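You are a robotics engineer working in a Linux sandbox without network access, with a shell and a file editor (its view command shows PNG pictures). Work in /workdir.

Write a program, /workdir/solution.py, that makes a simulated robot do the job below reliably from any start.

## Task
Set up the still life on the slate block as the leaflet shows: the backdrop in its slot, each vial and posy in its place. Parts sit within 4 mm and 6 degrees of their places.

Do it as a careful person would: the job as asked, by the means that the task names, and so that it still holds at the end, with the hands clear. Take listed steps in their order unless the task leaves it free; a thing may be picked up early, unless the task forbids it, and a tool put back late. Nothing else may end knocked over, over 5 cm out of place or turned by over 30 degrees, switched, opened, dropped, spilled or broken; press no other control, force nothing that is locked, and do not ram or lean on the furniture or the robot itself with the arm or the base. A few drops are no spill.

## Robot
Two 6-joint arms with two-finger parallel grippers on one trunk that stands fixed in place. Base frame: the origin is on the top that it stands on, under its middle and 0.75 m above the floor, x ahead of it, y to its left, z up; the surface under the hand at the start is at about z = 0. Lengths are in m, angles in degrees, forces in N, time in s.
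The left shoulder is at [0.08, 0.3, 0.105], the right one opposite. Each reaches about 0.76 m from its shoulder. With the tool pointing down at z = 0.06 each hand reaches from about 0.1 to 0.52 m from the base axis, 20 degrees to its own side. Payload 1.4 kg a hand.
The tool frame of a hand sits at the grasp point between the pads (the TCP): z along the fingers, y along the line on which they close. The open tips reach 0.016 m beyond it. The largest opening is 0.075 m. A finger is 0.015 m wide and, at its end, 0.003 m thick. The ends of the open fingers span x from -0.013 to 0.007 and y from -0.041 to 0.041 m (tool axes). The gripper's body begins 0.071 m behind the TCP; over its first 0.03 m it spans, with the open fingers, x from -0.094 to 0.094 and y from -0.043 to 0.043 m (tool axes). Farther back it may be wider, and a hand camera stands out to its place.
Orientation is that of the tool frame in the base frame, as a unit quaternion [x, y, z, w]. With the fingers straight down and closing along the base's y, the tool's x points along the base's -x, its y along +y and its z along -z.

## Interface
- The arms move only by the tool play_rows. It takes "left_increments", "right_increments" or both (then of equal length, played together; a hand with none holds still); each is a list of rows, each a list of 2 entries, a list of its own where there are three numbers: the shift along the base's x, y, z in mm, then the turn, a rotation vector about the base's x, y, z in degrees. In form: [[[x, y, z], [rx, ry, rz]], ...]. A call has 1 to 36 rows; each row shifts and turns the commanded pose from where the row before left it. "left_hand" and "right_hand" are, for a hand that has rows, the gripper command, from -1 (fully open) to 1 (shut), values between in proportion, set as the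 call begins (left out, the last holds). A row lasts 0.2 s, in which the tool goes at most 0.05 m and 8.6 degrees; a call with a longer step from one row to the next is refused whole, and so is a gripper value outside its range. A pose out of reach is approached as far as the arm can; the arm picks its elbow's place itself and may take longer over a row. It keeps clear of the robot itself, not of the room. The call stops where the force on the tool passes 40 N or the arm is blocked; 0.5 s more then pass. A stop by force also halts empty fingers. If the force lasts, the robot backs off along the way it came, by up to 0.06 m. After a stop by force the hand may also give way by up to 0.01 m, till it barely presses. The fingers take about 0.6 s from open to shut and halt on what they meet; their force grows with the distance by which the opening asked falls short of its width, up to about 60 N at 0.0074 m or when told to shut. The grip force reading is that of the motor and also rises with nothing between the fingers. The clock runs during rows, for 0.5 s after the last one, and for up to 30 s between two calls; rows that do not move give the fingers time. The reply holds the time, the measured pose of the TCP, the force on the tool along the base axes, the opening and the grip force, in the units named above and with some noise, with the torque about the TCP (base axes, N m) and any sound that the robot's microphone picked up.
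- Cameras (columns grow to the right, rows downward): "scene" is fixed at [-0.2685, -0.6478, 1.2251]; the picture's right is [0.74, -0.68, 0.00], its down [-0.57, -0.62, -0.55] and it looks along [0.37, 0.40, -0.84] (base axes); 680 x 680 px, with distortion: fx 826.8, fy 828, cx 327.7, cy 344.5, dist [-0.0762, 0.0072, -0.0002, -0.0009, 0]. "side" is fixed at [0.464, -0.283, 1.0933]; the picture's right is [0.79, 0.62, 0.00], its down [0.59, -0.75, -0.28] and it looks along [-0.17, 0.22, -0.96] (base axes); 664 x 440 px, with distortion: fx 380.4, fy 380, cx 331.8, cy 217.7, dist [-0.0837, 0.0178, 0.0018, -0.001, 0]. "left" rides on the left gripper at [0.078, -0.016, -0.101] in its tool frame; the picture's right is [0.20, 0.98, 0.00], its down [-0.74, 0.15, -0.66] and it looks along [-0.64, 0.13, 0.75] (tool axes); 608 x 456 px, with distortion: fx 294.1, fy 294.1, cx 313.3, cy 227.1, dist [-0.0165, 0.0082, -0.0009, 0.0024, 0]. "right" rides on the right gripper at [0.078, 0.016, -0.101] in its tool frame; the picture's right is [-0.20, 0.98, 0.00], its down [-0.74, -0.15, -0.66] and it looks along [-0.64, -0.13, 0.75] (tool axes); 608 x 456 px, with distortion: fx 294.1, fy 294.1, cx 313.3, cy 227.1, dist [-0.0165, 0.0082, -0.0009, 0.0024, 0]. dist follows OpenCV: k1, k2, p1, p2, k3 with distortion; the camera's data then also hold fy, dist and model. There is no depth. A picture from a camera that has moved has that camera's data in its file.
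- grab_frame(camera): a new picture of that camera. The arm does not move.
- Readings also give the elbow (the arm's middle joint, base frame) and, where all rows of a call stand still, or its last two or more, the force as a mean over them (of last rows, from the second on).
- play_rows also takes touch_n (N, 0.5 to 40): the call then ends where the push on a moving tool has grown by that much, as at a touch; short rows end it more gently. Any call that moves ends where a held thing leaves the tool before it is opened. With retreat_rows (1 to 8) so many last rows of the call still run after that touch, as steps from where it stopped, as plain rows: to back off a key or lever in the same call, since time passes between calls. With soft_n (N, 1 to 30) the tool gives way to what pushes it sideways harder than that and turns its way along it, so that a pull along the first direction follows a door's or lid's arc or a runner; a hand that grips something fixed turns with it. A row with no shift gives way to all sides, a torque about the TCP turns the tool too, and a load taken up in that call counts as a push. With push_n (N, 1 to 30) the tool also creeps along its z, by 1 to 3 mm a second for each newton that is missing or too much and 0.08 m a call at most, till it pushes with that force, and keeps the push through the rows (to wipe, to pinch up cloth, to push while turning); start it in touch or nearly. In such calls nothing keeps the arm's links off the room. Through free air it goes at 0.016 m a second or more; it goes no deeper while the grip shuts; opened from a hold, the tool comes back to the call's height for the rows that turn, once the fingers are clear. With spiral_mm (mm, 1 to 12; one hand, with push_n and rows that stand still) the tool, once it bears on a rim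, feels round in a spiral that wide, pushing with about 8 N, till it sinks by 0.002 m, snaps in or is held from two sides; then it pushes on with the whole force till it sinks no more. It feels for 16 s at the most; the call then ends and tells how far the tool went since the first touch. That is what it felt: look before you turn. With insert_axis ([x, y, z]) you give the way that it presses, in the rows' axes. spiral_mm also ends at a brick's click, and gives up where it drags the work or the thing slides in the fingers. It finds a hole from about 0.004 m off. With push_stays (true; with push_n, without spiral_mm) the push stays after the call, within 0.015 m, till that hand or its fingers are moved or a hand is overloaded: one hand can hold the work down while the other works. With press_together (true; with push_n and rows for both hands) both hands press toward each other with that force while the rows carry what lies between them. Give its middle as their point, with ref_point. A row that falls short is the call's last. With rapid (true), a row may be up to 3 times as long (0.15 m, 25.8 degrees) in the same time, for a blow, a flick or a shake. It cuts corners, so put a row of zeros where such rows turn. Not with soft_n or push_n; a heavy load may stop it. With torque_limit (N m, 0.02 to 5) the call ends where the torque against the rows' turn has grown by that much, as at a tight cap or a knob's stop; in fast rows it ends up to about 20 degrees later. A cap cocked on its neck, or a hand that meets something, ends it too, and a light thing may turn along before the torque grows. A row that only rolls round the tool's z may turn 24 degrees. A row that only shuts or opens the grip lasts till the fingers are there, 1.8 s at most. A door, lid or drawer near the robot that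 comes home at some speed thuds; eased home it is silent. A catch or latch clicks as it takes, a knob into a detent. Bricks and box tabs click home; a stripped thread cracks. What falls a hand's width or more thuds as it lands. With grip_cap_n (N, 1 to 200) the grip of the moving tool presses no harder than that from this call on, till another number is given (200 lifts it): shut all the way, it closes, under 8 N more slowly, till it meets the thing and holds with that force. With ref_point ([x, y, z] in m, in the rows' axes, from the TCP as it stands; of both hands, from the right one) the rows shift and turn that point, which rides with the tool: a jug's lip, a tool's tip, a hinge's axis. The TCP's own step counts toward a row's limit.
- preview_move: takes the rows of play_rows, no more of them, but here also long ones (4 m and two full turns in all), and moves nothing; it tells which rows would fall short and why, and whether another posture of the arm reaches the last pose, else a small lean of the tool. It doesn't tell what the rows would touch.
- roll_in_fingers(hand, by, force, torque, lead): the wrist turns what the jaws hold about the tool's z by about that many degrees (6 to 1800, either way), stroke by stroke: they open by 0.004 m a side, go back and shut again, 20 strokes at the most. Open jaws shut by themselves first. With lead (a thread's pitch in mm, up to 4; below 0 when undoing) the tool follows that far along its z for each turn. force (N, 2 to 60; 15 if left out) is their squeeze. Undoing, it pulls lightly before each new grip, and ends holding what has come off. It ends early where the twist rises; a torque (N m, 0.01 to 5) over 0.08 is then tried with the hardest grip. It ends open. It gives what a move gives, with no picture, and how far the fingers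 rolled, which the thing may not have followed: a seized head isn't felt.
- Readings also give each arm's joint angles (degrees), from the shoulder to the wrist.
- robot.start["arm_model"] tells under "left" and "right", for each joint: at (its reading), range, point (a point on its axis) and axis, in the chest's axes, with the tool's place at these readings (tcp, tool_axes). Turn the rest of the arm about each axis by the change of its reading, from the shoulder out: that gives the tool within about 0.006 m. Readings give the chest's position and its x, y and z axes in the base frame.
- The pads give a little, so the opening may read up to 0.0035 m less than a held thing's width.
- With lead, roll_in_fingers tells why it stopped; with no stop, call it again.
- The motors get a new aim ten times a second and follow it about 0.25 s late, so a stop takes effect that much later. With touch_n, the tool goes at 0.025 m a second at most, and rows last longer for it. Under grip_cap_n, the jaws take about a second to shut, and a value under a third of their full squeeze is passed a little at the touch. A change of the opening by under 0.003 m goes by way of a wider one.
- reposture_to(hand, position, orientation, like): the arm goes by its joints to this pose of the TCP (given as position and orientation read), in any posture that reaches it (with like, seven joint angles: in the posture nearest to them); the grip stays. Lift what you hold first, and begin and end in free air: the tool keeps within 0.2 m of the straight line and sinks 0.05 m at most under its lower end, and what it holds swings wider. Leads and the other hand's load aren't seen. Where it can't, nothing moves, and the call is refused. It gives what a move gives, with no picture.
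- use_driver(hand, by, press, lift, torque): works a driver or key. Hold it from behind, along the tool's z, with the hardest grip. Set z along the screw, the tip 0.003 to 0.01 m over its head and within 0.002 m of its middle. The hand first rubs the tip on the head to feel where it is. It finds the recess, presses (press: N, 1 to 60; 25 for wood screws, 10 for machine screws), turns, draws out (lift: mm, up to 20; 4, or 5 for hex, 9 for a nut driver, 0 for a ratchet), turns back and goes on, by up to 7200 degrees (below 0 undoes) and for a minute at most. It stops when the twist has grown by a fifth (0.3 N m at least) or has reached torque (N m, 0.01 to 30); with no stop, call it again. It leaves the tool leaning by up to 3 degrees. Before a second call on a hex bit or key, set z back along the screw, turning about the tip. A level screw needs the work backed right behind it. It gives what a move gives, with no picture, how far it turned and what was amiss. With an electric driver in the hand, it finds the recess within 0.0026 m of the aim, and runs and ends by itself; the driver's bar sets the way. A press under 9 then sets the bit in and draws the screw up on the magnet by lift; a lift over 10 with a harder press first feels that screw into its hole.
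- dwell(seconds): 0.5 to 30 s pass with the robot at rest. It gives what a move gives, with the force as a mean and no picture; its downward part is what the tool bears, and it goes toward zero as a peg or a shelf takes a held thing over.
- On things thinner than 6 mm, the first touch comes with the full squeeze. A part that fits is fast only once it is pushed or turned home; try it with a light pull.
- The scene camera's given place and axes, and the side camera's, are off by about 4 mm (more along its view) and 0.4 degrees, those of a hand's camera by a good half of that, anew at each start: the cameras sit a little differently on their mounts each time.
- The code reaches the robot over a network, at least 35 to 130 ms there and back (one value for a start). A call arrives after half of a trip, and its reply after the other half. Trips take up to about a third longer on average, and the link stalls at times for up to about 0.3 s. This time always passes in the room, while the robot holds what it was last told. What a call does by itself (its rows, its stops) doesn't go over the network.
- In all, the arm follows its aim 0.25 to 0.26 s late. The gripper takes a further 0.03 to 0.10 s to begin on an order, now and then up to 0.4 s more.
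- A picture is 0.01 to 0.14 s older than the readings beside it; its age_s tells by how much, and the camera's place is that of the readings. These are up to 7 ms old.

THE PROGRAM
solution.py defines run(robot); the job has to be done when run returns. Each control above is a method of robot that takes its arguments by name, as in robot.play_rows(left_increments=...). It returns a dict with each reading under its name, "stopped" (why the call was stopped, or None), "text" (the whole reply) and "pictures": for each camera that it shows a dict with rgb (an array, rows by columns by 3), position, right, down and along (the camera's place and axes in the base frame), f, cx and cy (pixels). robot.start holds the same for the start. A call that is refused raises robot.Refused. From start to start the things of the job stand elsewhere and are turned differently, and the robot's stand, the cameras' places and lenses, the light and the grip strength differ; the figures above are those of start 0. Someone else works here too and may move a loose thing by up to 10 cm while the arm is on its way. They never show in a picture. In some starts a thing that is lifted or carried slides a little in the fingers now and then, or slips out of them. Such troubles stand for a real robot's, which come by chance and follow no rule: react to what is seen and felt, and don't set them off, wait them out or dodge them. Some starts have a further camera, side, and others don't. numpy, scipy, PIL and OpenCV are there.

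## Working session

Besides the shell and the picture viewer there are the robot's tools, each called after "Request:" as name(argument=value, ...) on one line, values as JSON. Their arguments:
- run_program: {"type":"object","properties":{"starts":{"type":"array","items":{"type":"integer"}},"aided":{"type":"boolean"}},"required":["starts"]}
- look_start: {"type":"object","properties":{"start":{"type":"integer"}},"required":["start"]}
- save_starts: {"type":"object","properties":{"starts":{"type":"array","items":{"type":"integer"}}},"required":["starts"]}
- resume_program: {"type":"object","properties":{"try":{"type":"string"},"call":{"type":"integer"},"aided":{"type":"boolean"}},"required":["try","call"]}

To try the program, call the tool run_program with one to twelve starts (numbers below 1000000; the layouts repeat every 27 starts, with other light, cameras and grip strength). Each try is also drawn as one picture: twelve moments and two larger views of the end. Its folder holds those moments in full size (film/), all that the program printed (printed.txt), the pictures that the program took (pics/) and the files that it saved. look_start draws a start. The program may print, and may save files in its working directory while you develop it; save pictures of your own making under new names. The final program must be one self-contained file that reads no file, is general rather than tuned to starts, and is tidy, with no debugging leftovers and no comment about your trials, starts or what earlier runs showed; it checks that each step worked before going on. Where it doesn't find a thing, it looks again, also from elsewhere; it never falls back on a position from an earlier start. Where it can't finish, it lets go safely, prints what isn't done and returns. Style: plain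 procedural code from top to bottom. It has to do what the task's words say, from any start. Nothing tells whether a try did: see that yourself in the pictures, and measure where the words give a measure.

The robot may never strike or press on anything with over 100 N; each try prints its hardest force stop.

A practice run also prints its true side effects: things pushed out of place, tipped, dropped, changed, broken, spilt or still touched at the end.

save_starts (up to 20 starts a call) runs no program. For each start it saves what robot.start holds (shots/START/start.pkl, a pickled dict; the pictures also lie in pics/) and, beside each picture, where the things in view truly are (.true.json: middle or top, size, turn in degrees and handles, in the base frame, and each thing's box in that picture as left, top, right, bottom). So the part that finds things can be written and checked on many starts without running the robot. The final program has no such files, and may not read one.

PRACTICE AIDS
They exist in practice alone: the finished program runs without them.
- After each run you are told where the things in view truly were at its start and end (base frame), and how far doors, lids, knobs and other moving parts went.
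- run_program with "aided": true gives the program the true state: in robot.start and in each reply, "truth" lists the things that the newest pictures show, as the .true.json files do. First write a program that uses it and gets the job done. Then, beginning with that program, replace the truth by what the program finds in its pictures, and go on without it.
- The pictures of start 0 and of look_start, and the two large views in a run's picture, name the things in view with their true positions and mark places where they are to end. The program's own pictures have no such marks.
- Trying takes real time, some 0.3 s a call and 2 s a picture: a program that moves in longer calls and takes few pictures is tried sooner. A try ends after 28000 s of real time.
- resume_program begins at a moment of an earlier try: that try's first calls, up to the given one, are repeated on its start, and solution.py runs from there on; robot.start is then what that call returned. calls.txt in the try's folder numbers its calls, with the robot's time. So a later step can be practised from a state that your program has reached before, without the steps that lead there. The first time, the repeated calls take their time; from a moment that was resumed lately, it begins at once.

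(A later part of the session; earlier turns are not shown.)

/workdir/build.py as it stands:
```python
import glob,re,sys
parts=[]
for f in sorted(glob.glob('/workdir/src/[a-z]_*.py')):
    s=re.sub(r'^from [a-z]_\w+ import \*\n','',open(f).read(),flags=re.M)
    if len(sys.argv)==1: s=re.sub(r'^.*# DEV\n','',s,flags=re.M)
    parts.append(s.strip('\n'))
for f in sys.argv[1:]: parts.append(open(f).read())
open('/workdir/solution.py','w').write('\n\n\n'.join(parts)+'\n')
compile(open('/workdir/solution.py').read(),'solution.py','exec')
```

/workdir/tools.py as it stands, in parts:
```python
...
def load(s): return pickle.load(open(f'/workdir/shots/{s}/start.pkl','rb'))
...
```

```bash
cd /workdir && cat src/h_hand.py
```

```text
from g_map import *
# ---------------------------------------------------------------- taking, passing and setting down

# How a part may lie off its grip, in the tool's axes: held firmly, after a little slide, and after a long one.
FIRM_DOUBT = np.array([0.0015, 0.001, 0.0015, 0.012, 0.018, 0.012])
SLID_DOUBTS = ((0.008, 0.001, 0.008, 0.012, 0.1, 0.012), (0.02, 0.0015, 0.02, 0.015, 0.25, 0.015))
SQUEEZE = {"board": 200, "vial": 200, "posy": 12}
SEATED_HEIGHT = {"board": (-0.003, 0.0055), "vial": (-0.004, 0.007), "posy": (-0.009, 0.009)}
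MOST_BALANCINGS = 8


def squared(grip):
    """The grip as the shut fingers make it: the part midway between them and square to them."""
    grip = flat_frame(0, 0, np.pi / 2 - yaw_of(grip[:3, 1])) @ grip
    return frame(about(1, -np.arctan2(grip[0, 2], -grip[2, 2])) @ np.diag([-1.0, 1, -1]), grip[:3, 3] * [1, 0, 1])


def parked(job):
    return dict(job, q=PARKED)


def exit_of(choice):
    """The move, in the tool's frame, that frees the open fingers."""
    return inverse(choice["parts"][0] @ choice["grip"]) @ choice["away"]


def approach(job, hand, pose):
    """Brings the tool to a pose, looking shortly before it whether all things are still where they were."""
    goal, room = joints_for(hand, pose)
    check(room > -0.02, f"the {hand} arm doesn't reach that far")
    postures = clear_way(job, hand, goal, 0.035)
    far = postures[np.linalg.norm((tool_pose(hand, postures) - pose)[:, :3, 3], axis=1) > 0.075]
    if len(far):
        travel(job, hand, far[-1])
        glance(job, [hand] + job["fixed"])
    travel(job, hand, goal)


def shut(job, hand, name):
    set_fingers(job, hand, THICKNESS[kind_of(name)] + 0.005, 1)
    set_fingers(job, hand, 0.0, 4, grip_cap_n=SQUEEZE[kind_of(name)])
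    if job["width"][hand] > THICKNESS[kind_of(name)]:
        set_fingers(job, hand, 0.0, 4)


def reach_and_grip(job, name, choice):
    hand, planned = choice["hand"], job["world"][name]
    set_fingers(job, hand, OPENING[kind_of(name)], 1)
    approach(job, hand, choice["away"])
    glance(job, [hand] + job["fixed"])
    change = job["world"][name] @ inverse(planned)
    target = change @ choice["parts"][0] @ choice["grip"]
    if np.linalg.norm((tool_of(job, hand) - change @ choice["away"])[:3, 3]) > 0.004:
        settle(job, hand, change @ choice["away"], 0.003)
    job["exit"][hand] = OPENING[kind_of(name)], exit_of(choice)
    check(not glide(job, hand, target), f"the {hand} hand was stopped on its way to the {title_of(name)}")
    settle(job, hand, target, 0.002, 1.2)
    check(np.linalg.norm((tool_of(job, hand) - target)[:3, 3]) < 0.008, f"the {hand} hand doesn't get to the {title_of(name)}")
    shut(job, hand, name)
    log("  gripped", name, "change", mm(target, choice["parts"][0] @ choice["grip"]), "width", job["width"][hand], "miss", mm(tool_of(job, hand), target))  # DEV
    job["held"][hand] = name, squared(inverse(job["world"][name]) @ tool_of(job, hand))
    job["done"].discard(name)
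    job["grip known"], job["grip shown"] = name not in POSIES, False
    carry_along(job, hand)


def release(job, hand, leave):
    kind = kind_of(job["held"].pop(hand)[0])
    job["exit"][hand] = LETTING_GO[kind], leave
    set_fingers(job, hand, THICKNESS[kind] + 0.003, 5)
    set_fingers(job, hand, LETTING_GO[kind], 4)


def withdraw(job, hand):
    check(not glide(job, hand, tool_of(job, hand) @ job["exit"][hand][1]), f"the {hand} hand was stopped as it withdrew")
    del job["exit"][hand]


def measure_grip(job, hand, wanted):
    """Sees how the part now lies in the fingers; it counts as held firmly unless the pictures tell against that."""
    name, grip = job["held"][hand]
    for doubt in SLID_DOUBTS:
        expect(job, name, tool_of(job, hand) @ inverse(squared(grip)), doubt, squared(grip))
        verdict = inspect(job, name, 0 * UP, wanted)
        blur = np.sqrt(np.diag(job["spread"])[job["spots"][name]["index"]])
        log("  measured", name, verdict, "in tool", job["value"][job["spots"][name]["index"]] * MM, "sd", blur * MM, "firm" if within(job, name, FIRM_DOUBT) else "SLID", "true err", true_error(job, name))  # DEV
        if verdict > 0:
            firm, sharp = within(job, name, FIRM_DOUBT), blur[4] < 0.025 if name in POSIES else blur[:3].max() < 0.002
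            job["grip known"] = sharp or (firm and job["grip known"])
            if firm or (name == "board" and job["grip shown"] and not sharp):
                narrow(job, name, FIRM_DOUBT)
                log("    firm", job["value"][job["spots"][name]["index"]] * MM, "true err", true_error(job, name))  # DEV
            job["held"][hand] = name, inverse(job["world"][name]) @ tool_of(job, hand)
            return verdict
    carry_along(job, hand)
    return verdict


def watch(job, hand):
    along_pads = tool_of(job, hand)[:3, 0:3:2]
    view_closely(job, job["held"][hand][0], along_pads @ along_pads.T)


def hold_out(job, hand):
    """Brings a held part out into the open."""
    name, grip = job["held"][hand]
    park(job, OTHER[hand])
    yaw, lean = RANDOM.uniform(-1, 1, (2, 4000)) * [[np.pi], [0.6]]
    poses = frame(about(2, yaw) @ about(1, lean), RANDOM.uniform((0.15, -0.25, 0.06), (0.5, 0.25, 0.3), (4000, 3)))
    q, room = joints_for(hand, poses @ grip)
    q, poses = q[room > 0.08], poses[room > 0.08]
    if len(q):
        gaps = clearance(hand, q, obstacles_for(job, hand, [name], 0.035), job["width"][hand], load_of(name, grip), 0.07)
        if gaps.max() > 0.03:
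            travel(job, hand, q[np.argmax(gaps - 0.08 * abs(poses[:, 1, 3]))])


def show(job, hand):
    """Shows a held part to the other hand's camera, to see how it lies in the fingers."""
    hold_out(job, hand)
    watch(job, hand)
    job["grip shown"] = False
    measure_grip(job, hand, 0.0015)
    job["grip shown"] = True


def hand_over(job, giver):
    name, grip = job["held"][giver]
    plan = plan_handover(job, giver, name, squared(grip))
    log("HANDOVER", round(plan["score"], 3), gs(plan.get("grip", grip)))  # DEV
    check(plan["score"] > TIGHT, f"the {name} can't be passed to the other hand")
    travel(job, giver, joints_for(giver, plan["parts"][0] @ grip)[0])
    check(measure_grip(job, giver, 0.004) > 0, f"the {name} isn't seen in the {giver} hand")
    change = job["world"][name] @ inverse(plan["parts"][0])
    reach_and_grip(job, name, dict(plan, parts=change @ plan["parts"], away=change @ plan["away"]))
    release(job, giver, inverse(grip) @ shifted(grip, plan["leave"]))
    withdraw(job, giver)
    park(job, giver)


def put_down(job, hand, pose):
    name, grip = job["held"][hand]
    choice = rate(job, hand, name, pose, grip[None])[0]
    check(choice["score"] > 0, f"the {title_of(name)} can't be put down there")
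    approach(job, hand, choice["parts"][1] @ grip)
    measure_grip(job, hand, 0.004)
    grip = job["held"][hand][1]
    poses = np.array([*choice["parts"] @ grip, choice["parts"][0] @ grip @ exit_of(choice)])
    check(joints_for(hand, poses)[1].min() > -0.01, f"the {title_of(name)} has slid too far in the fingers")
    settle(job, hand, shifted(choice["parts"][0], (0.026 if name == "board" else 0.012) * UP) @ grip, 0.003)
    glide(job, hand, shifted(choice["parts"][0], -0.001 * UP) @ grip, 0.003)
    log("  down", mm(job["world"][name], choice["parts"][0]), "true err", true_error(job, name))  # DEV
    release(job, hand, exit_of(choice))
    withdraw(job, hand)
    expect(job, name, pose)
    confirm(job, name)


def confirm(job, name):
    """Looks closely whether a loose thing is where it is taken to be; if not, it counts as lost."""
    if name in job["spots"] and inspect(job, name, middle_of(name), 0.002) < 1:
        del job["spots"][name]
        check(False, f"the {title_of(name)} isn't seen where it should be")
    log("  confirmed", name, "true err", true_error(job, name))  # DEV


# ---------------------------------------------------------------- setting a part in

# A part enters its opening edge first. An entry holds the opening's pose, that edge in the part's frame, and axes
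# whose x and y point toward it. A step holds its rows; the edge's offset from the opening (x, y, z in mm); the part's
# lean toward x and y (degrees); and the push on the edge (x, y, z in N).

def course(job, hand, entry, steps):
    """Row by row through the steps: the tool's poses, the leading edge's places and the pushes on it."""
    mouth, edge, axes = entry
    steps = np.array(steps, float)
    rows = np.array([np.interp(np.arange(1, steps[:, 0].sum() + 1), steps[:, 0].cumsum(), column) for column in steps.T[1:]]).T
    edges = mouth @ frame(turn(np.cross(UP, np.radians(rows[:, 3:6]) * [1, 1, 0] @ axes)), edge + 0.001 * rows[:, :3] @ axes)
    return edges @ frame(position=-edge) @ job["held"][hand][1], edges[:, :3, 3], rows[:, 5:] @ axes @ mouth[:3, :3].T


def lead(job, hand, entry, steps):
    """Bears the held part through the steps, and tells the offset at which its leading edge ends."""
    mouth, edge, axes = entry
    bear(job, hand, *course(job, hand, entry, steps))
    offset = 1000 * axes @ (apply(inverse(mouth) @ job["world"][job["held"][hand][0]], edge) - edge)
    DEV.setdefault("led", []).append(offset.round(1))  # DEV
    return offset


def poise(job, hand, mouth, start, leans):
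    """Holds the part just over its opening, by an entry and one of the leans that leave the arm room."""
    name, options = job["held"][hand][0], []
    obstacles = obstacles_for(job, hand, [name])
    for lean in 8 * leans:
        if name == "board":
            axes = np.diag([*RANDOM.choice((-1, 1), 2), 1.0])
            entry = mouth, np.array([BOARD_HALF, BOARD_THICK / 2, 0]) @ axes, axes
        else:
            axes = about(2, RANDOM.uniform(0, 2 * np.pi))
            entry = mouth, THICKNESS[kind_of(name)] / 2 * axes[0], axes
        poses, edges, _ = course(job, hand, entry, [(1, *start, *lean, 0, 0, 0), (1, 0, 0, -8, *lean, 0, 0, 0)])
        room = room_score(hand, *joints_for(hand, poses), obstacles, job["width"][hand])
        options.append((min(room, 0.008) * (1 - 0.15 * leans.index(lean)), entry, lean, poses[0], edges[0]))
    room, entry, lean, pose, edge = max(options, key=lambda option: option[0])
    check(room > 0, f"there is no room to offer the {title_of(name)} to its place")
    glide(job, hand, pose)
    settle(job, hand, pose, 0.002, 1.2, apply(inverse(pose), edge))
    DEV["led"] = [lean, np.sign(apply(job["held"][hand][1], (-.044, 0, -.166))[0] * entry[1][0]), (1000 * entry[2] @ (apply(inverse(mouth) @ job["world"][name], entry[1]) - entry[1])).round(1)]  # DEV
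    return entry, lean


def rubbing(depth, lean, down, around):
    """Steps that press the edge down and push it round in a growing spiral."""
    return [(1, 0, 0, -depth, *lean, *around * (0.3 + 0.03 * k) * (about(2, k * np.pi / 4)[:2, 0] + [lean[0] / 30, 0]), -down)
            for k in range(24)]


def offer_board(job, hand, mouth):
    """Lands a corner beside the slot, creeps it in, slides it to the slot's end and levels the board."""
    entry, lean = poise(job, hand, mouth, (-6, -2, 5), [(4, 9), (4, 6), (4, 2), (2.5, 2)])
    offset = lead(job, hand, entry, [(0, -6, -2, 5, *lean, 0, 0, 0), (4, -6, -2, -1, *lean, 0, 0, 0), (4, -6, -2, -3, *lean, 0, 0, -1.5)])
    for push in (0.5, 1, 1.5, 2.1, 2.8):
        if offset[2] > -3.5 and offset[1] < 4:
            offset = lead(job, hand, entry, [(0, -6, 0, -3, *lean, 0, 0, -1.5), (3, -6, 0, -3, *lean, 0, push, -1.5),
                                             (3, -6, 0, -3, *lean, 0, push, -1.5), (2, -6, 0, -4, *lean, 0, 0, -1.5),
                                             (4, -6, 0, -4, *lean, 0, 0, -1.5)])
    tilted = lean[0], 0
    offset = lead(job, hand, entry, [(0, -6, 0, -4, *lean, 0, 0, -1.5), (7, -6, 0, -7, *tilted, 0, 0, -1.2), (3, -5, 0, -8, *tilted, 0, 0, -0.8)])
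    if offset[2] < -3.5 and abs(offset[1]) < 6:
        lead(job, hand, entry, [(0, -5, 0, -8, *tilted, 0, 0, -0.6), (7, 3, 0, -9, *tilted, 0.6, 0, -0.4),
                                (10, 2, 0, -10, 1, 0, 0.6, 0, 0), (5, 1, 0, -14, 0, 0, 0.3, 0, 0), (3, 0, 0, -14, 0, 0, 0, 0, 0)])


def offer_vial(job, hand, mouth):
    """Dips the foot's edge into the hole, rubs till it is centred and rights the vial."""
    entry, lean = poise(job, hand, mouth, (-1.2, 0, 5), [(8, 0), (5, 0), (1, 0)])
    offset = lead(job, hand, entry, [(0, -1.2, 0, 5, *lean, 0, 0, 0), (4, -1.2, 0, -1, *lean, 0, 0, 0), (4, -1.2, 0, -3, *lean, 0, 0, -2.6)])
    if offset[2] > -6:
        lead(job, hand, entry, rubbing(3, lean, 2.6, 1.9))
    offset = lead(job, hand, entry, [(0, 0, 0, -3, *lean, 0.7, 0, -2.6), (10, 0, 0, -8, 0, 0, 0.7, 0, -2.6), (3, 0, 0, -12, 0, 0, 0, 0, -1)])
    if offset[2] > -8:
        lead(job, hand, entry, rubbing(5, (0, 0), 2.6, 2.2) + [(4, 0, 0, -12, 0, 0, 0, 0, -1)])


def offer_posy(job, hand, mouth):
    """Lowers the stem's end lightly into the vial, feeling round for the mouth if it lands on the rim."""
    entry, lean = poise(job, hand, mouth, (0, 0, 6), [(4, 0), (2, 0), (0, 0)])
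    offset = lead(job, hand, entry, [(0, 0, 0, 6, *lean, 0, 0, 0), (5, 0, 0, -1, *lean, 0, 0, 0), (6, 1, 0, -5, *lean, 0, 0, -0.4)])
    if offset[2] > -4:
        lead(job, hand, entry, rubbing(3, lean, 0.8, 0.6))
    lead(job, hand, entry, [(0, 1, 0, -5, *lean, 0, 0, -0.4), (9, 0, 0, -12, 0, 0, 0, 0, 0), (3, 0, 0, -12, 0, 0, 0, 0, 0)])


def entered(job, name, mouth):
    foot = apply(inverse(mouth), job["world"][name][:3, 3])
    return foot[2] < -0.0065 and np.hypot(*foot[:2]) < 0.007


def lower(job, hand, poses, leave):
    """Lowers a part that has entered its opening through these poses, and lets it go at rest."""
    name, grip = job["held"][hand]
    steps, end = [job["world"][name], *poses], poses[-1]
    line = np.concatenate([blend(a, b, int(np.linalg.norm((a - b)[:3, 3]) / 0.003) + 2) for a, b in zip(steps, steps[1:])] + [[end] * 4])
    bear(job, hand, line @ grip, line[:, :3, 3], -UP * (name not in POSIES))
    if name not in POSIES and job["world"][name][2, 3] > end[2, 3] + 0.003:
        lead(job, hand, (end, 0 * UP, np.eye(3)), rubbing(0, (0, 0), 2.5, 1)[8:] + [(4, 0, 0, 0, 0, 0, 0, 0, -1)])
    log("  deep", (six_of(inverse(end) @ job["world"][name]) * MM).round(1))  # DEV
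    least, most = SEATED_HEIGHT[kind_of(name)]
    check(least < job["world"][name][2, 3] - end[2, 3] < most, f"the {title_of(name)} doesn't come to rest on its seat")
    if name == "board":
        balance(job, hand, end, leave)
    else:
        settle(job, hand, end @ grip, 0.01, 1.1)
        log("  rest", (six_of(inverse(end) @ job["world"][name]) * MM).round(1), "true off", true_offset(name))  # DEV
        release(job, hand, leave)
    withdraw(job, hand)
    review(job, name)


def balance(job, hand, end, leave):
    """Opens the fingers softly round the seated board, and grips it anew for as long as it topples against the slot's side."""
    name, grip = job["held"][hand]
    for again in range(MOST_BALANCINGS):
        if again:
            settle(job, hand, end @ grip, 0.01, 1.1)
            shut(job, hand, name)
            job["held"][hand] = name, shifted(grip, (inverse(end) @ tool_of(job, hand) - grip)[:3, 3] * [1, 0, 1])
        settle(job, hand, shifted(end, 0.0015 * UP) @ job["held"][hand][1], 0.0015, 1.1)
        set_fingers(job, hand, 0.0, 3, grip_cap_n=4)
        release(job, hand, leave)
        expect(job, name, end, HOME_DOUBT[name])
        verdicts = [look(job, camera)[name] for camera in job["fixed"] + [hand]]
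        del job["spots"][name]
        log("  BALANCE", verdicts, (1000 * off_place(job, name) @ job["world"]["block"][:3, :3]).round(1), "true", true_offset(name))  # DEV
        if sum(verdicts) > 0 and abs(off_place(job, name) @ end[:3, 1]) < 0.4 * BOARD_THICK:
            return


def set_in(job, hand, choice):
    """Sets the held part into its place, unless it lies so differently in the fingers that a new plan is needed."""
    name, grip = job["held"][hand]
    above = choice["parts"][-1]
    mouth = above @ frame(position=-HOVER * UP)
    higher = shifted(above, np.outer((0.022, 0.015, 0.008, 0), UP)) @ grip
    room = room_score(hand, *joints_for(hand, higher[None]), obstacles_for(job, hand, [name]), job["width"][hand])
    approach(job, hand, higher[np.minimum(room, 0.008).argmax()])
    watch(job, hand)
    for wanted in (0.0035, 0.0035, 0.002):
        measure_grip(job, hand, wanted)
        save(job, name)  # DEV
        if not job["grip known"] and not job["grip shown"]:
            return show(job, hand)
        if np.linalg.norm(six_of(inverse(grip) @ job["held"][hand][1]) * [1, 1, 1, 0.06, 0.06, 0.06]) > 0.008:
            return None
        {"board": offer_board, "vial": offer_vial, "posy": offer_posy}[kind_of(name)](job, hand, mouth)
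        log("OFFER", name, int(entered(job, name, mouth)), *DEV["led"], "true off", true_offset(name))  # DEV
        inside = entered(job, name, mouth)
        if inside and name in POSIES:  # it may as well have gone down beside the vial
            inside = measure_grip(job, hand, 0.01) >= 0 and entered(job, name, shifted(mouth, 0.003 * UP))
        if inside:
            return lower(job, hand, choice["parts"][-2::-1], exit_of(choice))
        rise(job, hand, above[2, 3] - job["world"][name][2, 3])
    return check(False, f"the {title_of(name)} doesn't go into its place")


def rise(job, hand, height):
    name = job["held"][hand][0]
    check(not glide(job, hand, shifted(tool_of(job, hand), height * UP), 0.005), f"the {title_of(name)} doesn't come free")


def review(job, name):
    """Measures how a part stands in its place; it is done only if it is seen there."""
    job["done"].discard(name)
    expect(job, name, place_of(name, job["world"]["block"]), SEATED_DOUBT[kind_of(name)])
    try:
        verdict = inspect(job, name, middle_of(name), 0.001 if name in ("board", "pink") else 0.002)
        log("  wide", name, job["value"][job["spots"][name]["index"]] * MM, within(job, name, HOME_DOUBT[kind_of(name)]))  # DEV
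        if within(job, name, HOME_DOUBT[kind_of(name)]):
            narrow(job, name, HOME_DOUBT[kind_of(name)])
    finally:
        del job["spots"][name]
    log("REVIEW", name, verdict, (1000 * off_place(job, name) @ job["world"]["block"][:3, :3]).round(1), "true", true_offset(name))  # DEV
    check(verdict > 0, f"the {title_of(name)} isn't seen in its place")
    job["done"].add(name)


def upright(job, name, pose):
    """The pose in a part's place that is turned like this one."""
    place = place_of(name, job["world"]["block"])
    spin = yaw_of((inverse(place) @ pose)[:3, 0])
    return place @ flat_frame(0, 0, np.pi * round(spin / np.pi) if name == "board" else spin)


def straighten(job, name):
    """Grips a part that leans or stands high in its place, and sets it down again, upright."""
    grips, dislike = grips_of(name)
    choices = [choice for hand in HANDS for choice in rate(parked(job), hand, name, job["world"][name], grips)]
    room = [joints_for(choice["hand"], upright(job, name, choice["parts"][0]) @ choice["grip"] @ [np.eye(4), exit_of(choice)])[1].min()
            if choice["score"] > 0 else -1 for choice in choices]
    scores = np.minimum(scores_of(choices), TIGHT + 0.2 * np.array(room))
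    merit = np.minimum(scores, ROOMY) + np.tile(0.03 * grips[:, 2, 3] - dislike, 2)
    best = np.argmax((scores > 0.005) + merit * RANDOM.uniform(0.85, 1, len(merit)))
    job["straightened"][name] += 1
    log("STRAIGHTEN", name, round(scores[best], 3), choices[best].get("hand"), gs(choices[best].get("grip", grips[0])))  # DEV
    if scores[best] > 0.005:
        hand = choices[best]["hand"]
        park(job, OTHER[hand])
        reach_and_grip(job, name, choices[best])
        lower(job, hand, [upright(job, name, job["world"][name])], exit_of(choices[best]))


def bring(job, name):
    """Brings a part to its place, or to where it can be taken by a better grip."""
    score, choice, spot = plan_transfer(parked(job), name)
    check(score > 0, f"no grip brings the {title_of(name)} to its place")
    hand = next(iter(job["held"]), None) or choice["hand"]
    log("PLAN", name, round(score, 3), hand, "held" if job["held"] else gs(choice["grip"]), None if spot is None else spot[:3, 3])  # DEV
    park(job, OTHER[hand])
    if not job["held"]:
        reach_and_grip(job, name, choice)
        if name == "board":
            job["world"]["holder"] = holder_of(job["world"][name])
        rise(job, hand, 0.03)
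    if spot is not None:
        return put_down(job, hand, spot)
    for passes in range(4):
        choice = rate(parked(job), hand, name, place_of(name, job["world"]["block"]), job["held"][hand][1][None], True)[0]
        if choice["score"] > 0.4 * score or name != "board" or passes == 3:
            break
        hand_over(job, hand)
        hand = OTHER[hand]
    check(choice["score"] > 0, f"the {title_of(name)} can't be set in with this grip")
    set_in(job, hand, choice)
```

```bash
cd /workdir && cat src/i_run.py; cat dev.py
```

```text
from h_hand import *
# ---------------------------------------------------------------- the job

STEPS = (("board",), VIALS, POSIES)
WELL_PLACED = {"board": (0.003, 0.0018, 0.004), "vial": (0.003, 0.003, 0.004), "posy": (0.003, 0.003, 0.01)}
MOST_STRAIGHTENINGS, MOST_MISHAPS, MOST_ROUNDS = 7, 10, 90


def lost_things(job):
    known = {*job["spots"], *job["done"], *(name for name, _ in job["held"].values())}
    return [name for name in THINGS if name not in known]


def find_lost(job, views):
    """Searches these views for what has been moved or has fallen; tells whether everything is known again."""
    table, rest = job["world"]["table"], solids("rest", job["world"]["rest"])
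    for name in lost_things(job):
        if name == "block":
            more = [(job["world"][name], None), (find_near(views, name, job["world"][name])[0], None)]
        else:
            more = [(place_of(name, job["world"]["block"]), SEATED_DOUBT[kind_of(name)])]
        if name in COLUMN:
            more += [(pose, None) for pose in find_fallen(views, name, table)
                     if name in VIALS or in_sight(pose[:3, 3], apply(pose, POSY_HEAD * UP), rest)]
        if find(job, name, views, more):
            log("FOUND", name, job["world"][name][:3, 3] * 1000, job["world"][name][:3, 2], "true err", true_error(job, name))  # DEV
            if name == "block":
                job["world"].update({part: place_of(part, job["world"][name]) for part in job["done"]})
            elif np.linalg.norm(off_place(job, name)) < 0.015:
                del job["spots"][name]
                job["done"].add(name)
            job["unconfirmed"].add(name)
    return not lost_things(job)


def follow_bystanders(job):
    """Notes where the leaflet and the stem rest are now, should the newest pictures show them moved."""
    views = list({view["name"]: view for view in job["views"]}.values())
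    for name in ("leaflet", "rest"):
        (old_score,), (in_view,) = match(views, name, job["world"][name][None], 0.008)
        if in_view > 0.8 and old_score < 0.1:
            pose, score = find_near(views, name, job["world"][name])
            log("  BYSTANDER", name, round(score, 2), round(old_score, 2), mm(pose, job["world"][name])[[0, 1, 5]])  # DEV
            if score > old_score + 0.25:
                job["world"][name] = pose


def look_for_lost(job):
    cameras = job["fixed"] + list(HANDS)
    if lost_things(job):
        glance(job, cameras)
    return find_lost(job, job["views"][-len(cameras):])


def hunt(job):
    """Looks from other sides: where a lost thing was, where it seems to be now, and all over the table."""
    first, name = job["views"][-1]["number"], lost_things(job)[0]
    job["world"]["unseen"] = frame(position=-0.14 * UP * (name in COLUMN))
    try:
        for near in [job["world"][name][:3, 3]] * 2 + [None] * 2:
            look_around(job, job["hunches"].pop(lost_things(job)[0], near))
            if find_lost(job, [view for view in job["views"] if view["number"] > first]):
                break
    finally:
        del job["world"]["unseen"]


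def back_off(job, hand):
    """Lifts a held part clear, or takes an empty hand away from what it was at and parks it."""
    if hand in job["held"]:
        name, grip = job["held"][hand]
        for _ in range(4):
            if clearance(hand, job["q"][hand], obstacles_for(job, hand, [name]), job["width"][hand], load_of(name, grip))[0] < 0:
                rise(job, hand, 0.025)
        return
    if hand in job["exit"]:
        width, leave = job["exit"].pop(hand)
        set_fingers(job, hand, width)
        q, room = joints_for(hand, tool_of(job, hand) @ leave)
        if room > -0.05 and clearance(hand, q, obstacles_for(job, hand, lost_things(job)), width)[0] > -0.003:
            glide(job, hand, tool_of(job, hand) @ leave)
    park(job, hand)


def drop_lost_holds(job):
    job["held"] = {hand: hold for hand, hold in job["held"].items() if holding(job, hand)}


def recover(job):
    """After a trouble: gets the hands clear and finds again, also from elsewhere, what is not where it was."""
    take_readings(job, job["robot"].dwell(seconds=1.5))
    drop_lost_holds(job)
    job["hunches"].clear()
    look_for_lost(job)
    for hand in sorted(HANDS, key=lambda hand: hand in job["exit"]):
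        back_off(job, hand)
    if not look_for_lost(job):
        for hand in job["held"]:
            hold_out(job, hand)
        hunt(job)
    check(not lost_things(job), "not found: " + ", ".join(map(title_of, lost_things(job))))
    while job["unconfirmed"]:
        confirm(job, job["unconfirmed"].pop())
    for hand in job["held"]:
        show(job, hand)


def crooked_parts(job):
    return [name for name in THINGS if name in job["done"] and job["straightened"][name] < MOST_STRAIGHTENINGS
            and np.linalg.norm(off_place(job, name) @ job["world"]["block"][:3, :3] / WELL_PLACED[kind_of(name)]) > 1]


def work_on(job):
    """Does the next piece of the job; tells whether nothing is left to do."""
    waiting = next(filter(None, ([name for name in names if name not in job["done"]] for names in STEPS)), [])
    if not job["calibrated"]:
        calibrate(job)
    elif job["held"]:
        bring(job, next(iter(job["held"].values()))[0])
    elif crooked_parts(job):
        straighten(job, crooked_parts(job)[0])
    elif waiting:
        follow_bystanders(job)
        bring(job, next_part(parked(job), waiting) if len(waiting) > 1 else waiting[0])
    else:
        for hand in HANDS:
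            park(job, hand)
        for name in ("board",) + POSIES:
            review(job, name)
        return not crooked_parts(job)
    if waiting and set(waiting) <= set(VIALS) & job["done"]:
        review(job, "board")
    return False


def put_away(job):
    """Puts down whatever is still held, and parks the hands."""
    drop_lost_holds(job)
    for hand in sorted(HANDS, key=lambda hand: hand in job["exit"]):
        back_off(job, hand)
        if hand in job["held"]:
            name, grip = job["held"][hand]
            poses = [shifted(job["world"]["holder"], 0.006 * UP)] if name == "board" else free_spots(job, name, 80)
            put_down(job, hand, max(poses, key=lambda pose: rate(job, hand, name, pose, grip[None])[0]["score"]))
            park(job, hand)


def attempt(job, action):
    """Runs an action; gives its result and the trouble that ended it, if any."""
    try:
        return action(job), None
    except Exception as trouble:
        log("TROUBLE", trouble, [f.name for f in traceback.extract_tb(trouble.__traceback__)][1:-1], "" if isinstance(trouble, RuntimeError) else "BUG " + traceback.format_exc()); save(job, "trouble")  # DEV
        print(trouble)
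        return None, trouble


def run(robot):
    robot = Wrap(robot)  # DEV
    job = begin(robot)
    trouble = attempt(job, survey)[1]
    most_done = 0
    for _ in range(MOST_ROUNDS if not lost_things(job) else 0):
        trouble = trouble and attempt(job, recover)[1]
        finished, trouble = (False, trouble) if trouble else attempt(job, work_on)
        job["mishaps"] = 0 if len(job["done"]) > most_done else job["mishaps"] + bool(trouble)
        most_done = max(most_done, len(job["done"]))
        if finished or job["mishaps"] > MOST_MISHAPS:
            break
    for _ in range(3):
        if not attempt(job, put_away)[1]:
            break
    missing = [title_of(name) for name in THINGS[1:] if name not in job["done"] or np.hypot(*off_place(job, name)[:2]) > 0.004]
    print("Not in its place: " + ", ".join(missing) if missing else "The still life is set up.")
    log("END", *[(name, true_offset(name)) for name in THINGS[1:]]); save(job, "end")  # DEV
import resource, pickle, time, os, traceback
np.set_printoptions(precision=2,suppress=True,linewidth=190)
DEV={'calls':0,'n':0}
def log(*a):
    with open('dev.txt','a') as f: print('[%d %.0fs cpu%.0f]'%(DEV['calls'],DEV.get('clock',0),time.process_time()),*a,file=f)
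class Wrap:
    def __init__(s,r): s.r=r; s.start=r.start; s.Refused=r.Refused
    def __getattr__(s,k):
        def f(**kw):
            out=getattr(s.r,k)(**kw); DEV['calls']+=1; DEV['clock']=out.get('clock',DEV.get('clock',0))
            if out.get('truth'): DEV['truth']=out['truth']
            with open('calls.pkl','ab') as g: pickle.dump((DEV['calls'],k,kw,{a:b for a,b in out.items() if a!='pictures'}),g)
            if out.get('stopped'): log('STOPPED',out['stopped'])
            return out
        return f
_make_view=make_view
def make_view(name,picture):
    v=_make_view(name,picture); DEV['n']+=1; os.makedirs('v',exist_ok=True)
    v['file']='v/%03d_%s.png'%(DEV['n'],name); v['call']=DEV['calls']; v['dir']=os.getcwd()
    cv2.imwrite(v['file'],np.asarray(picture['rgb'],np.uint8)[...,::-1]); return v
_mask=mask_robot
def mask_robot(view,joints,widths,mount):
    view['robot']=(dict(joints),dict(widths),mount); _mask(view,joints,widths,mount); DEV.setdefault('views',[]).append(view)
def save(job,tag):
    maps=[(v,{k:v.pop(k) for k in('rgb','free') if k in v}) for v in DEV['views']]
    pickle.dump(({k:x for k,x in job.items() if k!='robot'},STAND,JOINT_OFFSET,DEV),open('job_%03d_%s.pkl'%(DEV['calls'],tag),'wb'))
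    for v,m in maps: v.update(m)
    log('saved',tag,'MB',resource.getrusage(0).ru_maxrss//1024)
def revive(v):
    v['rgb']=cv2.imread(v['dir']+'/'+v['file'])[...,::-1].copy(); v['number']=next(VIEW_NUMBERS); _mask(v,*v['robot'])
def restore(robot,path):
    job,a,b,c=pickle.load(open(path,'rb')); STAND.update(a); JOINT_OFFSET.update(b); DEV.update(c); job['robot']=robot
    for v in job['views']: revive(v)
    if robot: take_readings(job,{k:v for k,v in robot.start.items() if k!='pictures'}) if 'left_position' in robot.start else None
    return job
_sight=sight
def sight(job,view,name):
    n=len(job.get('log',[])); r=_sight(job,view,name)
    if len(job.get('log',[]))>n:
        f=job['log'][-1][2]; f['verdict']=r
        with open('sight.txt','a') as g: print(DEV['calls'],view['file'],name,r,f['hits'],f['visible'],file=g)
    return r
MM=np.array([1e3]*3+[57.3]*3)
def mm(a,b): return np.r_[(a-b)[:3,3]*1e3,np.degrees(turn_vector(a[:3,:3]@b[:3,:3].T))].round(1)
def gs(g): return '(%d,%d,%d)'%(g[0,3]*1000,g[2,3]*1000,round(np.degrees(np.arctan2(g[0,2],-g[2,2]))))
TRUE={'slate block':'block','backdrop board':'board','short glass vial':'green','medium glass vial':'blue','tall glass vial':'orange','pink dried posy':'pink','teal dried posy':'teal','yellow dried posy':'yellow'}
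def _true(name):
    T={TRUE.get(t['name']):t for t in DEV.get('truth',[])}
    if 'block' in T: DEV['tblock']=T['block']
    if name not in T or 'tblock' not in DEV: return None
    b=DEV['tblock']; return apply(inverse(flat_frame(*b['centre'][:2],np.radians(b['yaw']))),T[name]['centre']),T[name].get('tilt')
def true_offset(name):
    t=_true(name)
    return t and '%s tilt %s'%(((t[0]-apply(place_of(name,np.eye(4)),middle_of(name)))*1000).round(1),t[1])
def true_error(job,name):
    t=_true(name)
    return t and '%s tilt %.1f/%s'%(((apply(inverse(job['world']['block'])@job['world'][name],middle_of(name))-t[0])*1000).round(1),np.degrees(np.arccos(min(1,job['world'][name][2,2]))),t[1])
```

```bash
cd /workdir && python build.py && cat > tmp/unused.py <<'E'
import ast,collections,re
s=open('/workdir/solution.py').read(); t=ast.parse(s)
defs=[]
for n in t.body:
    if isinstance(n,ast.FunctionDef): defs.append(n.name)
    elif isinstance(n,ast.Assign):
        for x in ast.walk(n.targets[0]):
            if isinstance(x,ast.Name): defs.append(x.id)
loads=collections.Counter(x.id for x in ast.walk(t) if isinstance(x,ast.Name) and isinstance(x.ctx,ast.Load))
print('unused',[d for d in defs if not loads[d]])
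print('dups',[d for d,c in collections.Counter(defs).items() if c>1])
import builtins
for n in t.body:
    if isinstance(n,ast.FunctionDef):
        st={x.id for x in ast.walk(n) if isinstance(x,ast.Name) and isinstance(x.ctx,ast.Store)}|{a.arg for x in ast.walk(n) if isinstance(x,ast.arguments) for a in x.args+([x.kwarg] if x.kwarg else [])}|{x.name for x in ast.walk(n) if isinstance(x,(ast.FunctionDef,ast.ExceptHandler)) and x is not n and x.name}
        ld={x.id for x in ast.walk(n) if isinstance(x,ast.Name) and isinstance(x.ctx,ast.Load)}
        u=[x for x in st-ld if x!='_']
        if u: print(n.name,'unused local',u)
        und=[x for x in ld-st if x not in defs and not hasattr(builtins,x) and x not in('np','cv2','itertools','block_diag','Rotation')]
        if und: print(n.name,'UNDEFINED',und)
        sh=[x for x in st if x in defs]
        if sh: print(n.name,'shadows',sh)
print(len(s.splitlines()),max(map(len,s.splitlines())),sum(len(l)>140 for l in s.splitlines()))
E
python tmp/unused.py; grep -n "DEV\|log(" solution.py | head
```

```text
unused ['on_level', 'mouth_height', 'run']
dups []
sample shadows ['grid']
in_sight shadows ['within']
plan_transfer shadows ['between']
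plan_handover shadows ['parked']
find_way shadows ['attempt', 'grown']
2268 151 7
400:        return np.log(rgb + 12) @ np.array(CONTRASTS[key], np.float32)
767:    tone = np.einsum("nsc,nc->ns", np.log(rgb + 12), weights)
```

```bash
cd /workdir && python - <<'E'
import json,glob
import numpy as np
for s in range(27):
    names={}
    for f in glob.glob(f'shots/{s}/pics/*.true.json'):
        d=json.load(open(f))
        L=d if isinstance(d,list) else d.get('things',d)
        for t in L: names[t['name']]=t
    o=[(n,np.round(t.get('centre',t.get('top')),2).tolist(), t.get('size')) for n,t in names.items() if not any(k in n for k in('vial','posy','slate','backdrop','leaflet','stem rest'))]
    print(s,o)
E
```

```text
0 [('slotted block', [0.28, 0.66, 0.01], [0.08, 0.06, 0.026]), ('clear pane', [0.28, 0.66, 0.1], [0.127, 0.002, 0.178])]
1 [('slotted block', [0.25, 0.1, 0.01], [0.08, 0.06, 0.026])]
2 [('slotted block', [0.29, 0.15, 0.01], [0.08, 0.06, 0.026])]
3 [('slotted block', [0.27, 0.14, 0.01], [0.08, 0.06, 0.026])]
4 [('slotted block', [0.28, 0.14, 0.01], [0.08, 0.06, 0.026])]
5 [('slotted block', [0.19, 0.08, 0.01], [0.08, 0.06, 0.026])]
6 [('slotted block', [0.3, 0.09, 0.01], [0.08, 0.06, 0.026])]
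7 [('slotted block', [0.22, 0.1, 0.01], [0.08, 0.06, 0.026])]
8 [('slotted block', [0.28, 0.66, 0.01], [0.08, 0.06, 0.026]), ('clear pane', [0.28, 0.66, 0.1], [0.127, 0.002, 0.178])]
9 [('slotted block', [0.28, 0.66, 0.01], [0.08, 0.06, 0.026]), ('clear pane', [0.28, 0.66, 0.1], [0.127, 0.002, 0.178])]
10 [('slotted block', [0.28, 0.66, 0.01], [0.08, 0.06, 0.026]), ('clear pane', [0.28, 0.66, 0.1], [0.127, 0.002, 0.178])]
11 [('slotted block', [0.28, 0.66, 0.01], [0.08, 0.06, 0.026]), ('clear pane', [0.28, 0.66, 0.1], [0.127, 0.002, 0.178])]
12 [('slotted block', [0.24, 0.1, 0.01], [0.08, 0.06, 0.026])]
13 [('slotted block', [0.4, 0.19, 0.01], [0.08, 0.06, 0.026]), ('clear pane', [0.23, 0.71, 0.1], [0.127, 0.002, 0.178])]
14 [('slotted block', [0.28, 0.66, 0.01], [0.08, 0.06, 0.026]), ('clear pane', [0.28, 0.66, 0.1], [0.127, 0.002, 0.178])]
15 [('slotted block', [0.44, 0.37, 0.01], [0.08, 0.06, 0.026])]
16 [('slotted block', [0.37, 0.21, 0.01], [0.08, 0.06, 0.026])]
17 [('slotted block', [0.22, 0.02, 0.01], [0.08, 0.06, 0.026])]
18 [('slotted block', [0.55, 0.21, 0.01], [0.08, 0.06, 0.026])]
19 [('slotted block', [0.47, 0.22, 0.01], [0.08, 0.06, 0.026])]
20 [('slotted block', [0.25, 0.12, 0.01], [0.08, 0.06, 0.026])]
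21 [('slotted block', [0.26, 0.16, 0.01], [0.08, 0.06, 0.026])]
22 []
23 [('slotted block', [0.28, 0.66, 0.01], [0.08, 0.06, 0.026]), ('clear pane', [0.28, 0.66, 0.1], [0.127, 0.002, 0.178])]
24 [('slotted block', [0.25, 0.04, 0.01], [0.08, 0.06, 0.026])]
25 [('slotted block', [0.29, 0.02, 0.01], [0.08, 0.06, 0.026])]
26 [('slotted block', [0.28, 0.96, 0.01], [0.08, 0.06, 0.026]), ('clear pane', [0.28, 0.96, 0.1], [0.127, 0.002, 0.178])]
```

```bash
cd /workdir && cat an.py; cat tools.py | head -40; ls runs; ls runs/020*/ | head; du -sh runs; df -h . | tail -1
```

```text
import sys,os,glob; sys.path[:0]=['/workdir']
from tools import load,true_world,perr,mont,read_joints,NAMES
import re as _re
for _f in sorted(glob.glob('/workdir/src/[a-z]_*.py')): exec(compile(_re.sub(r'^from [a-z]_\w+ import \*','',open(_f).read(),flags=_re.M),_f,'exec'))
exec(open('/workdir/dev.py').read())
os.makedirs('/workdir/tmp/dry',exist_ok=True); os.chdir('/workdir/tmp/dry')
def calls(run):
    out=[]
    with open('/workdir/runs/%s/calls.pkl'%run,'rb') as f:
        while True:
            try: out.append(pickle.load(f))
            except EOFError: return out
def getjob(run,tag='end'): return restore(None,sorted(glob.glob('/workdir/runs/%s/job_*%s*.pkl'%(run,tag)))[-1])
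def img(v): return np.ascontiguousarray(cv2.imread(v['dir']+'/'+v['file'])[...,::-1])
def overlay(v,name,pose,size=300,text='',bl=()):
    S=fine_outline(name,pose,v); P=np.vstack([s[0] for s in S]); uv=project(v,apply(pose,P)); im=img(v)
    ok=(uv>0).all(1)&(uv<im.shape[1::-1]).all(1)
    if not ok.any(): return np.zeros((size,size,3),np.uint8)
    c=(uv[ok].min(0)+uv[ok].max(0))/2; r=max((uv[ok].max(0)-uv[ok].min(0)).max()*.6,15); k=size/2/r
    A=np.array([[k,0,size/2-k*c[0]],[0,k,size/2-k*c[1]]]); out=cv2.warpAffine(im,A,(size,size),flags=cv2.INTER_CUBIC)
    if 'rgb' not in v: revive(v)
    _,e,_,seen,found=trace(v,inverse(v['pose'])@pose,S,2)
    seen&=in_sight(v['pose'][:3,3],apply(pose,P),bl,(P[:,2]>.031)&(name=='block'))
    for p,q,s,f in zip(uv[ok],e[ok],seen[ok],found[ok]):
        col=(0,0,255) if not s else (0,255,0) if f and np.linalg.norm(p-q)<.9 else (255,0,0)
        cv2.circle(out,tuple(np.round((A@np.r_[p,1])*8).astype(int).tolist()),8,col,-1,cv2.LINE_AA,3)
    cv2.putText(out,text,(2,12),0,.42,(255,255,0),1); return out
import pickle, json, numpy as np, cv2, glob, os
def load(s): return pickle.load(open(f'/workdir/shots/{s}/start.pkl','rb'))
def truth(s):
    out={}
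    for f in glob.glob(f'/workdir/shots/{s}/pics/*.true.json'):
        for t in json.load(open(f))['things']:
            out[(t['name'],tuple(t['centre']))]=t
    return list(out.values())
def mont(ims,cols,name,scale=1.0):
    h=max(i.shape[0] for i in ims); w=max(i.shape[1] for i in ims)
    rows=(len(ims)+cols-1)//cols
    M=np.zeros((rows*h,cols*w,3),np.uint8)
    for k,i in enumerate(ims):
        if i.ndim==2: i=np.dstack([i]*3)
        M[(k//cols)*h:(k//cols)*h+i.shape[0],(k%cols)*w:(k%cols)*w+i.shape[1]]=i
    if scale!=1: M=cv2.resize(M,None,fx=scale,fy=scale,interpolation=cv2.INTER_AREA if scale<1 else cv2.INTER_CUBIC)
    cv2.imwrite('/workdir/tmp/'+name,M[...,::-1])
import sys; sys.path.insert(0,'/workdir/src')
NAMES={'slate block':'block','backdrop board':'board','short glass vial':'green','medium glass vial':'blue','tall glass vial':'orange','pink dried posy':'pink','teal dried posy':'teal','yellow dried posy':'yellow','stem rest':'rest','still life leaflet':'leaflet','slotted block':'holder'}
def true_world(T):
    from a_kin import flat_frame,frame,about
    if isinstance(T,int): T=truth(T)
    W={}; bd=[t for t in T if t['name']=='clear pane']
    for t in T:
        n=NAMES.get(t['name']); c=t['centre']
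        if n is None or (n=='holder' and (c[1]>0.6 or c[0]<0.05)): continue
        P=flat_frame(c[0],c[1],np.radians(t['yaw']))
        if n=='board': P[2,3]=0.006
        if 'posy' in t['name']: P=P@frame(about(1,np.pi/2),(-0.105,0,0.02))
        W[n]=P
    return W
LAY=[s for s in range(27) if s!=22]
def perr(n,P,T):
    from a_kin import apply,inverse
    c=(0,0,.105) if n in('pink','teal','yellow') else (0,0,0)
    d=np.linalg.norm((apply(P,c)-apply(T,c))[:2])*1000
    if n in('blue','green','orange'): return d,0
    k=2 if n in('pink','teal','yellow') else 0
    x=P[:3,k]@T[:3,k]
    if n in('board','rest','holder'): x=abs(x)
003_start0
004_start23
005_start23
006_start23
007_start23
008_start10
008_start2
008_start4
009_start10
009_start4
010_start10
011_start10
012_start0
012_start1
012_start10
012_start12
012_start3
012_start5
012_start7
012_start8
013_start0
013_start10
013_start11
013_start13
013_start14
013_start2
013_start4
013_start6
013_start9
014_start0
014_start1
014_start11
014_start14
014_start26
014_start4
014_start6
016_start28
016_start30
016_start31
016_start33
016_start34
016_start35
016_start40
016_start51
016_start52
017_start34
017_start35
018_start55
018_start58
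018_start60
018_start61
018_start62
018_start79
019_start29
019_start32
019_start36
019_start37
019_start39
019_start40
019_start42
019_start43
019_start44
020_start29
020_start43
020_start45
020_start46
020_start47
020_start48
020_start50
020_start56
021_start50
runs/020_start29/:
calls.pkl
calls.txt
dev.txt
film
film.png
job_059_cal.pkl
job_084_board.pkl
job_129_blue.pkl
job_164_orange.pkl
13G	runs
/dev/vda        252G   16G   67G  19% /
```

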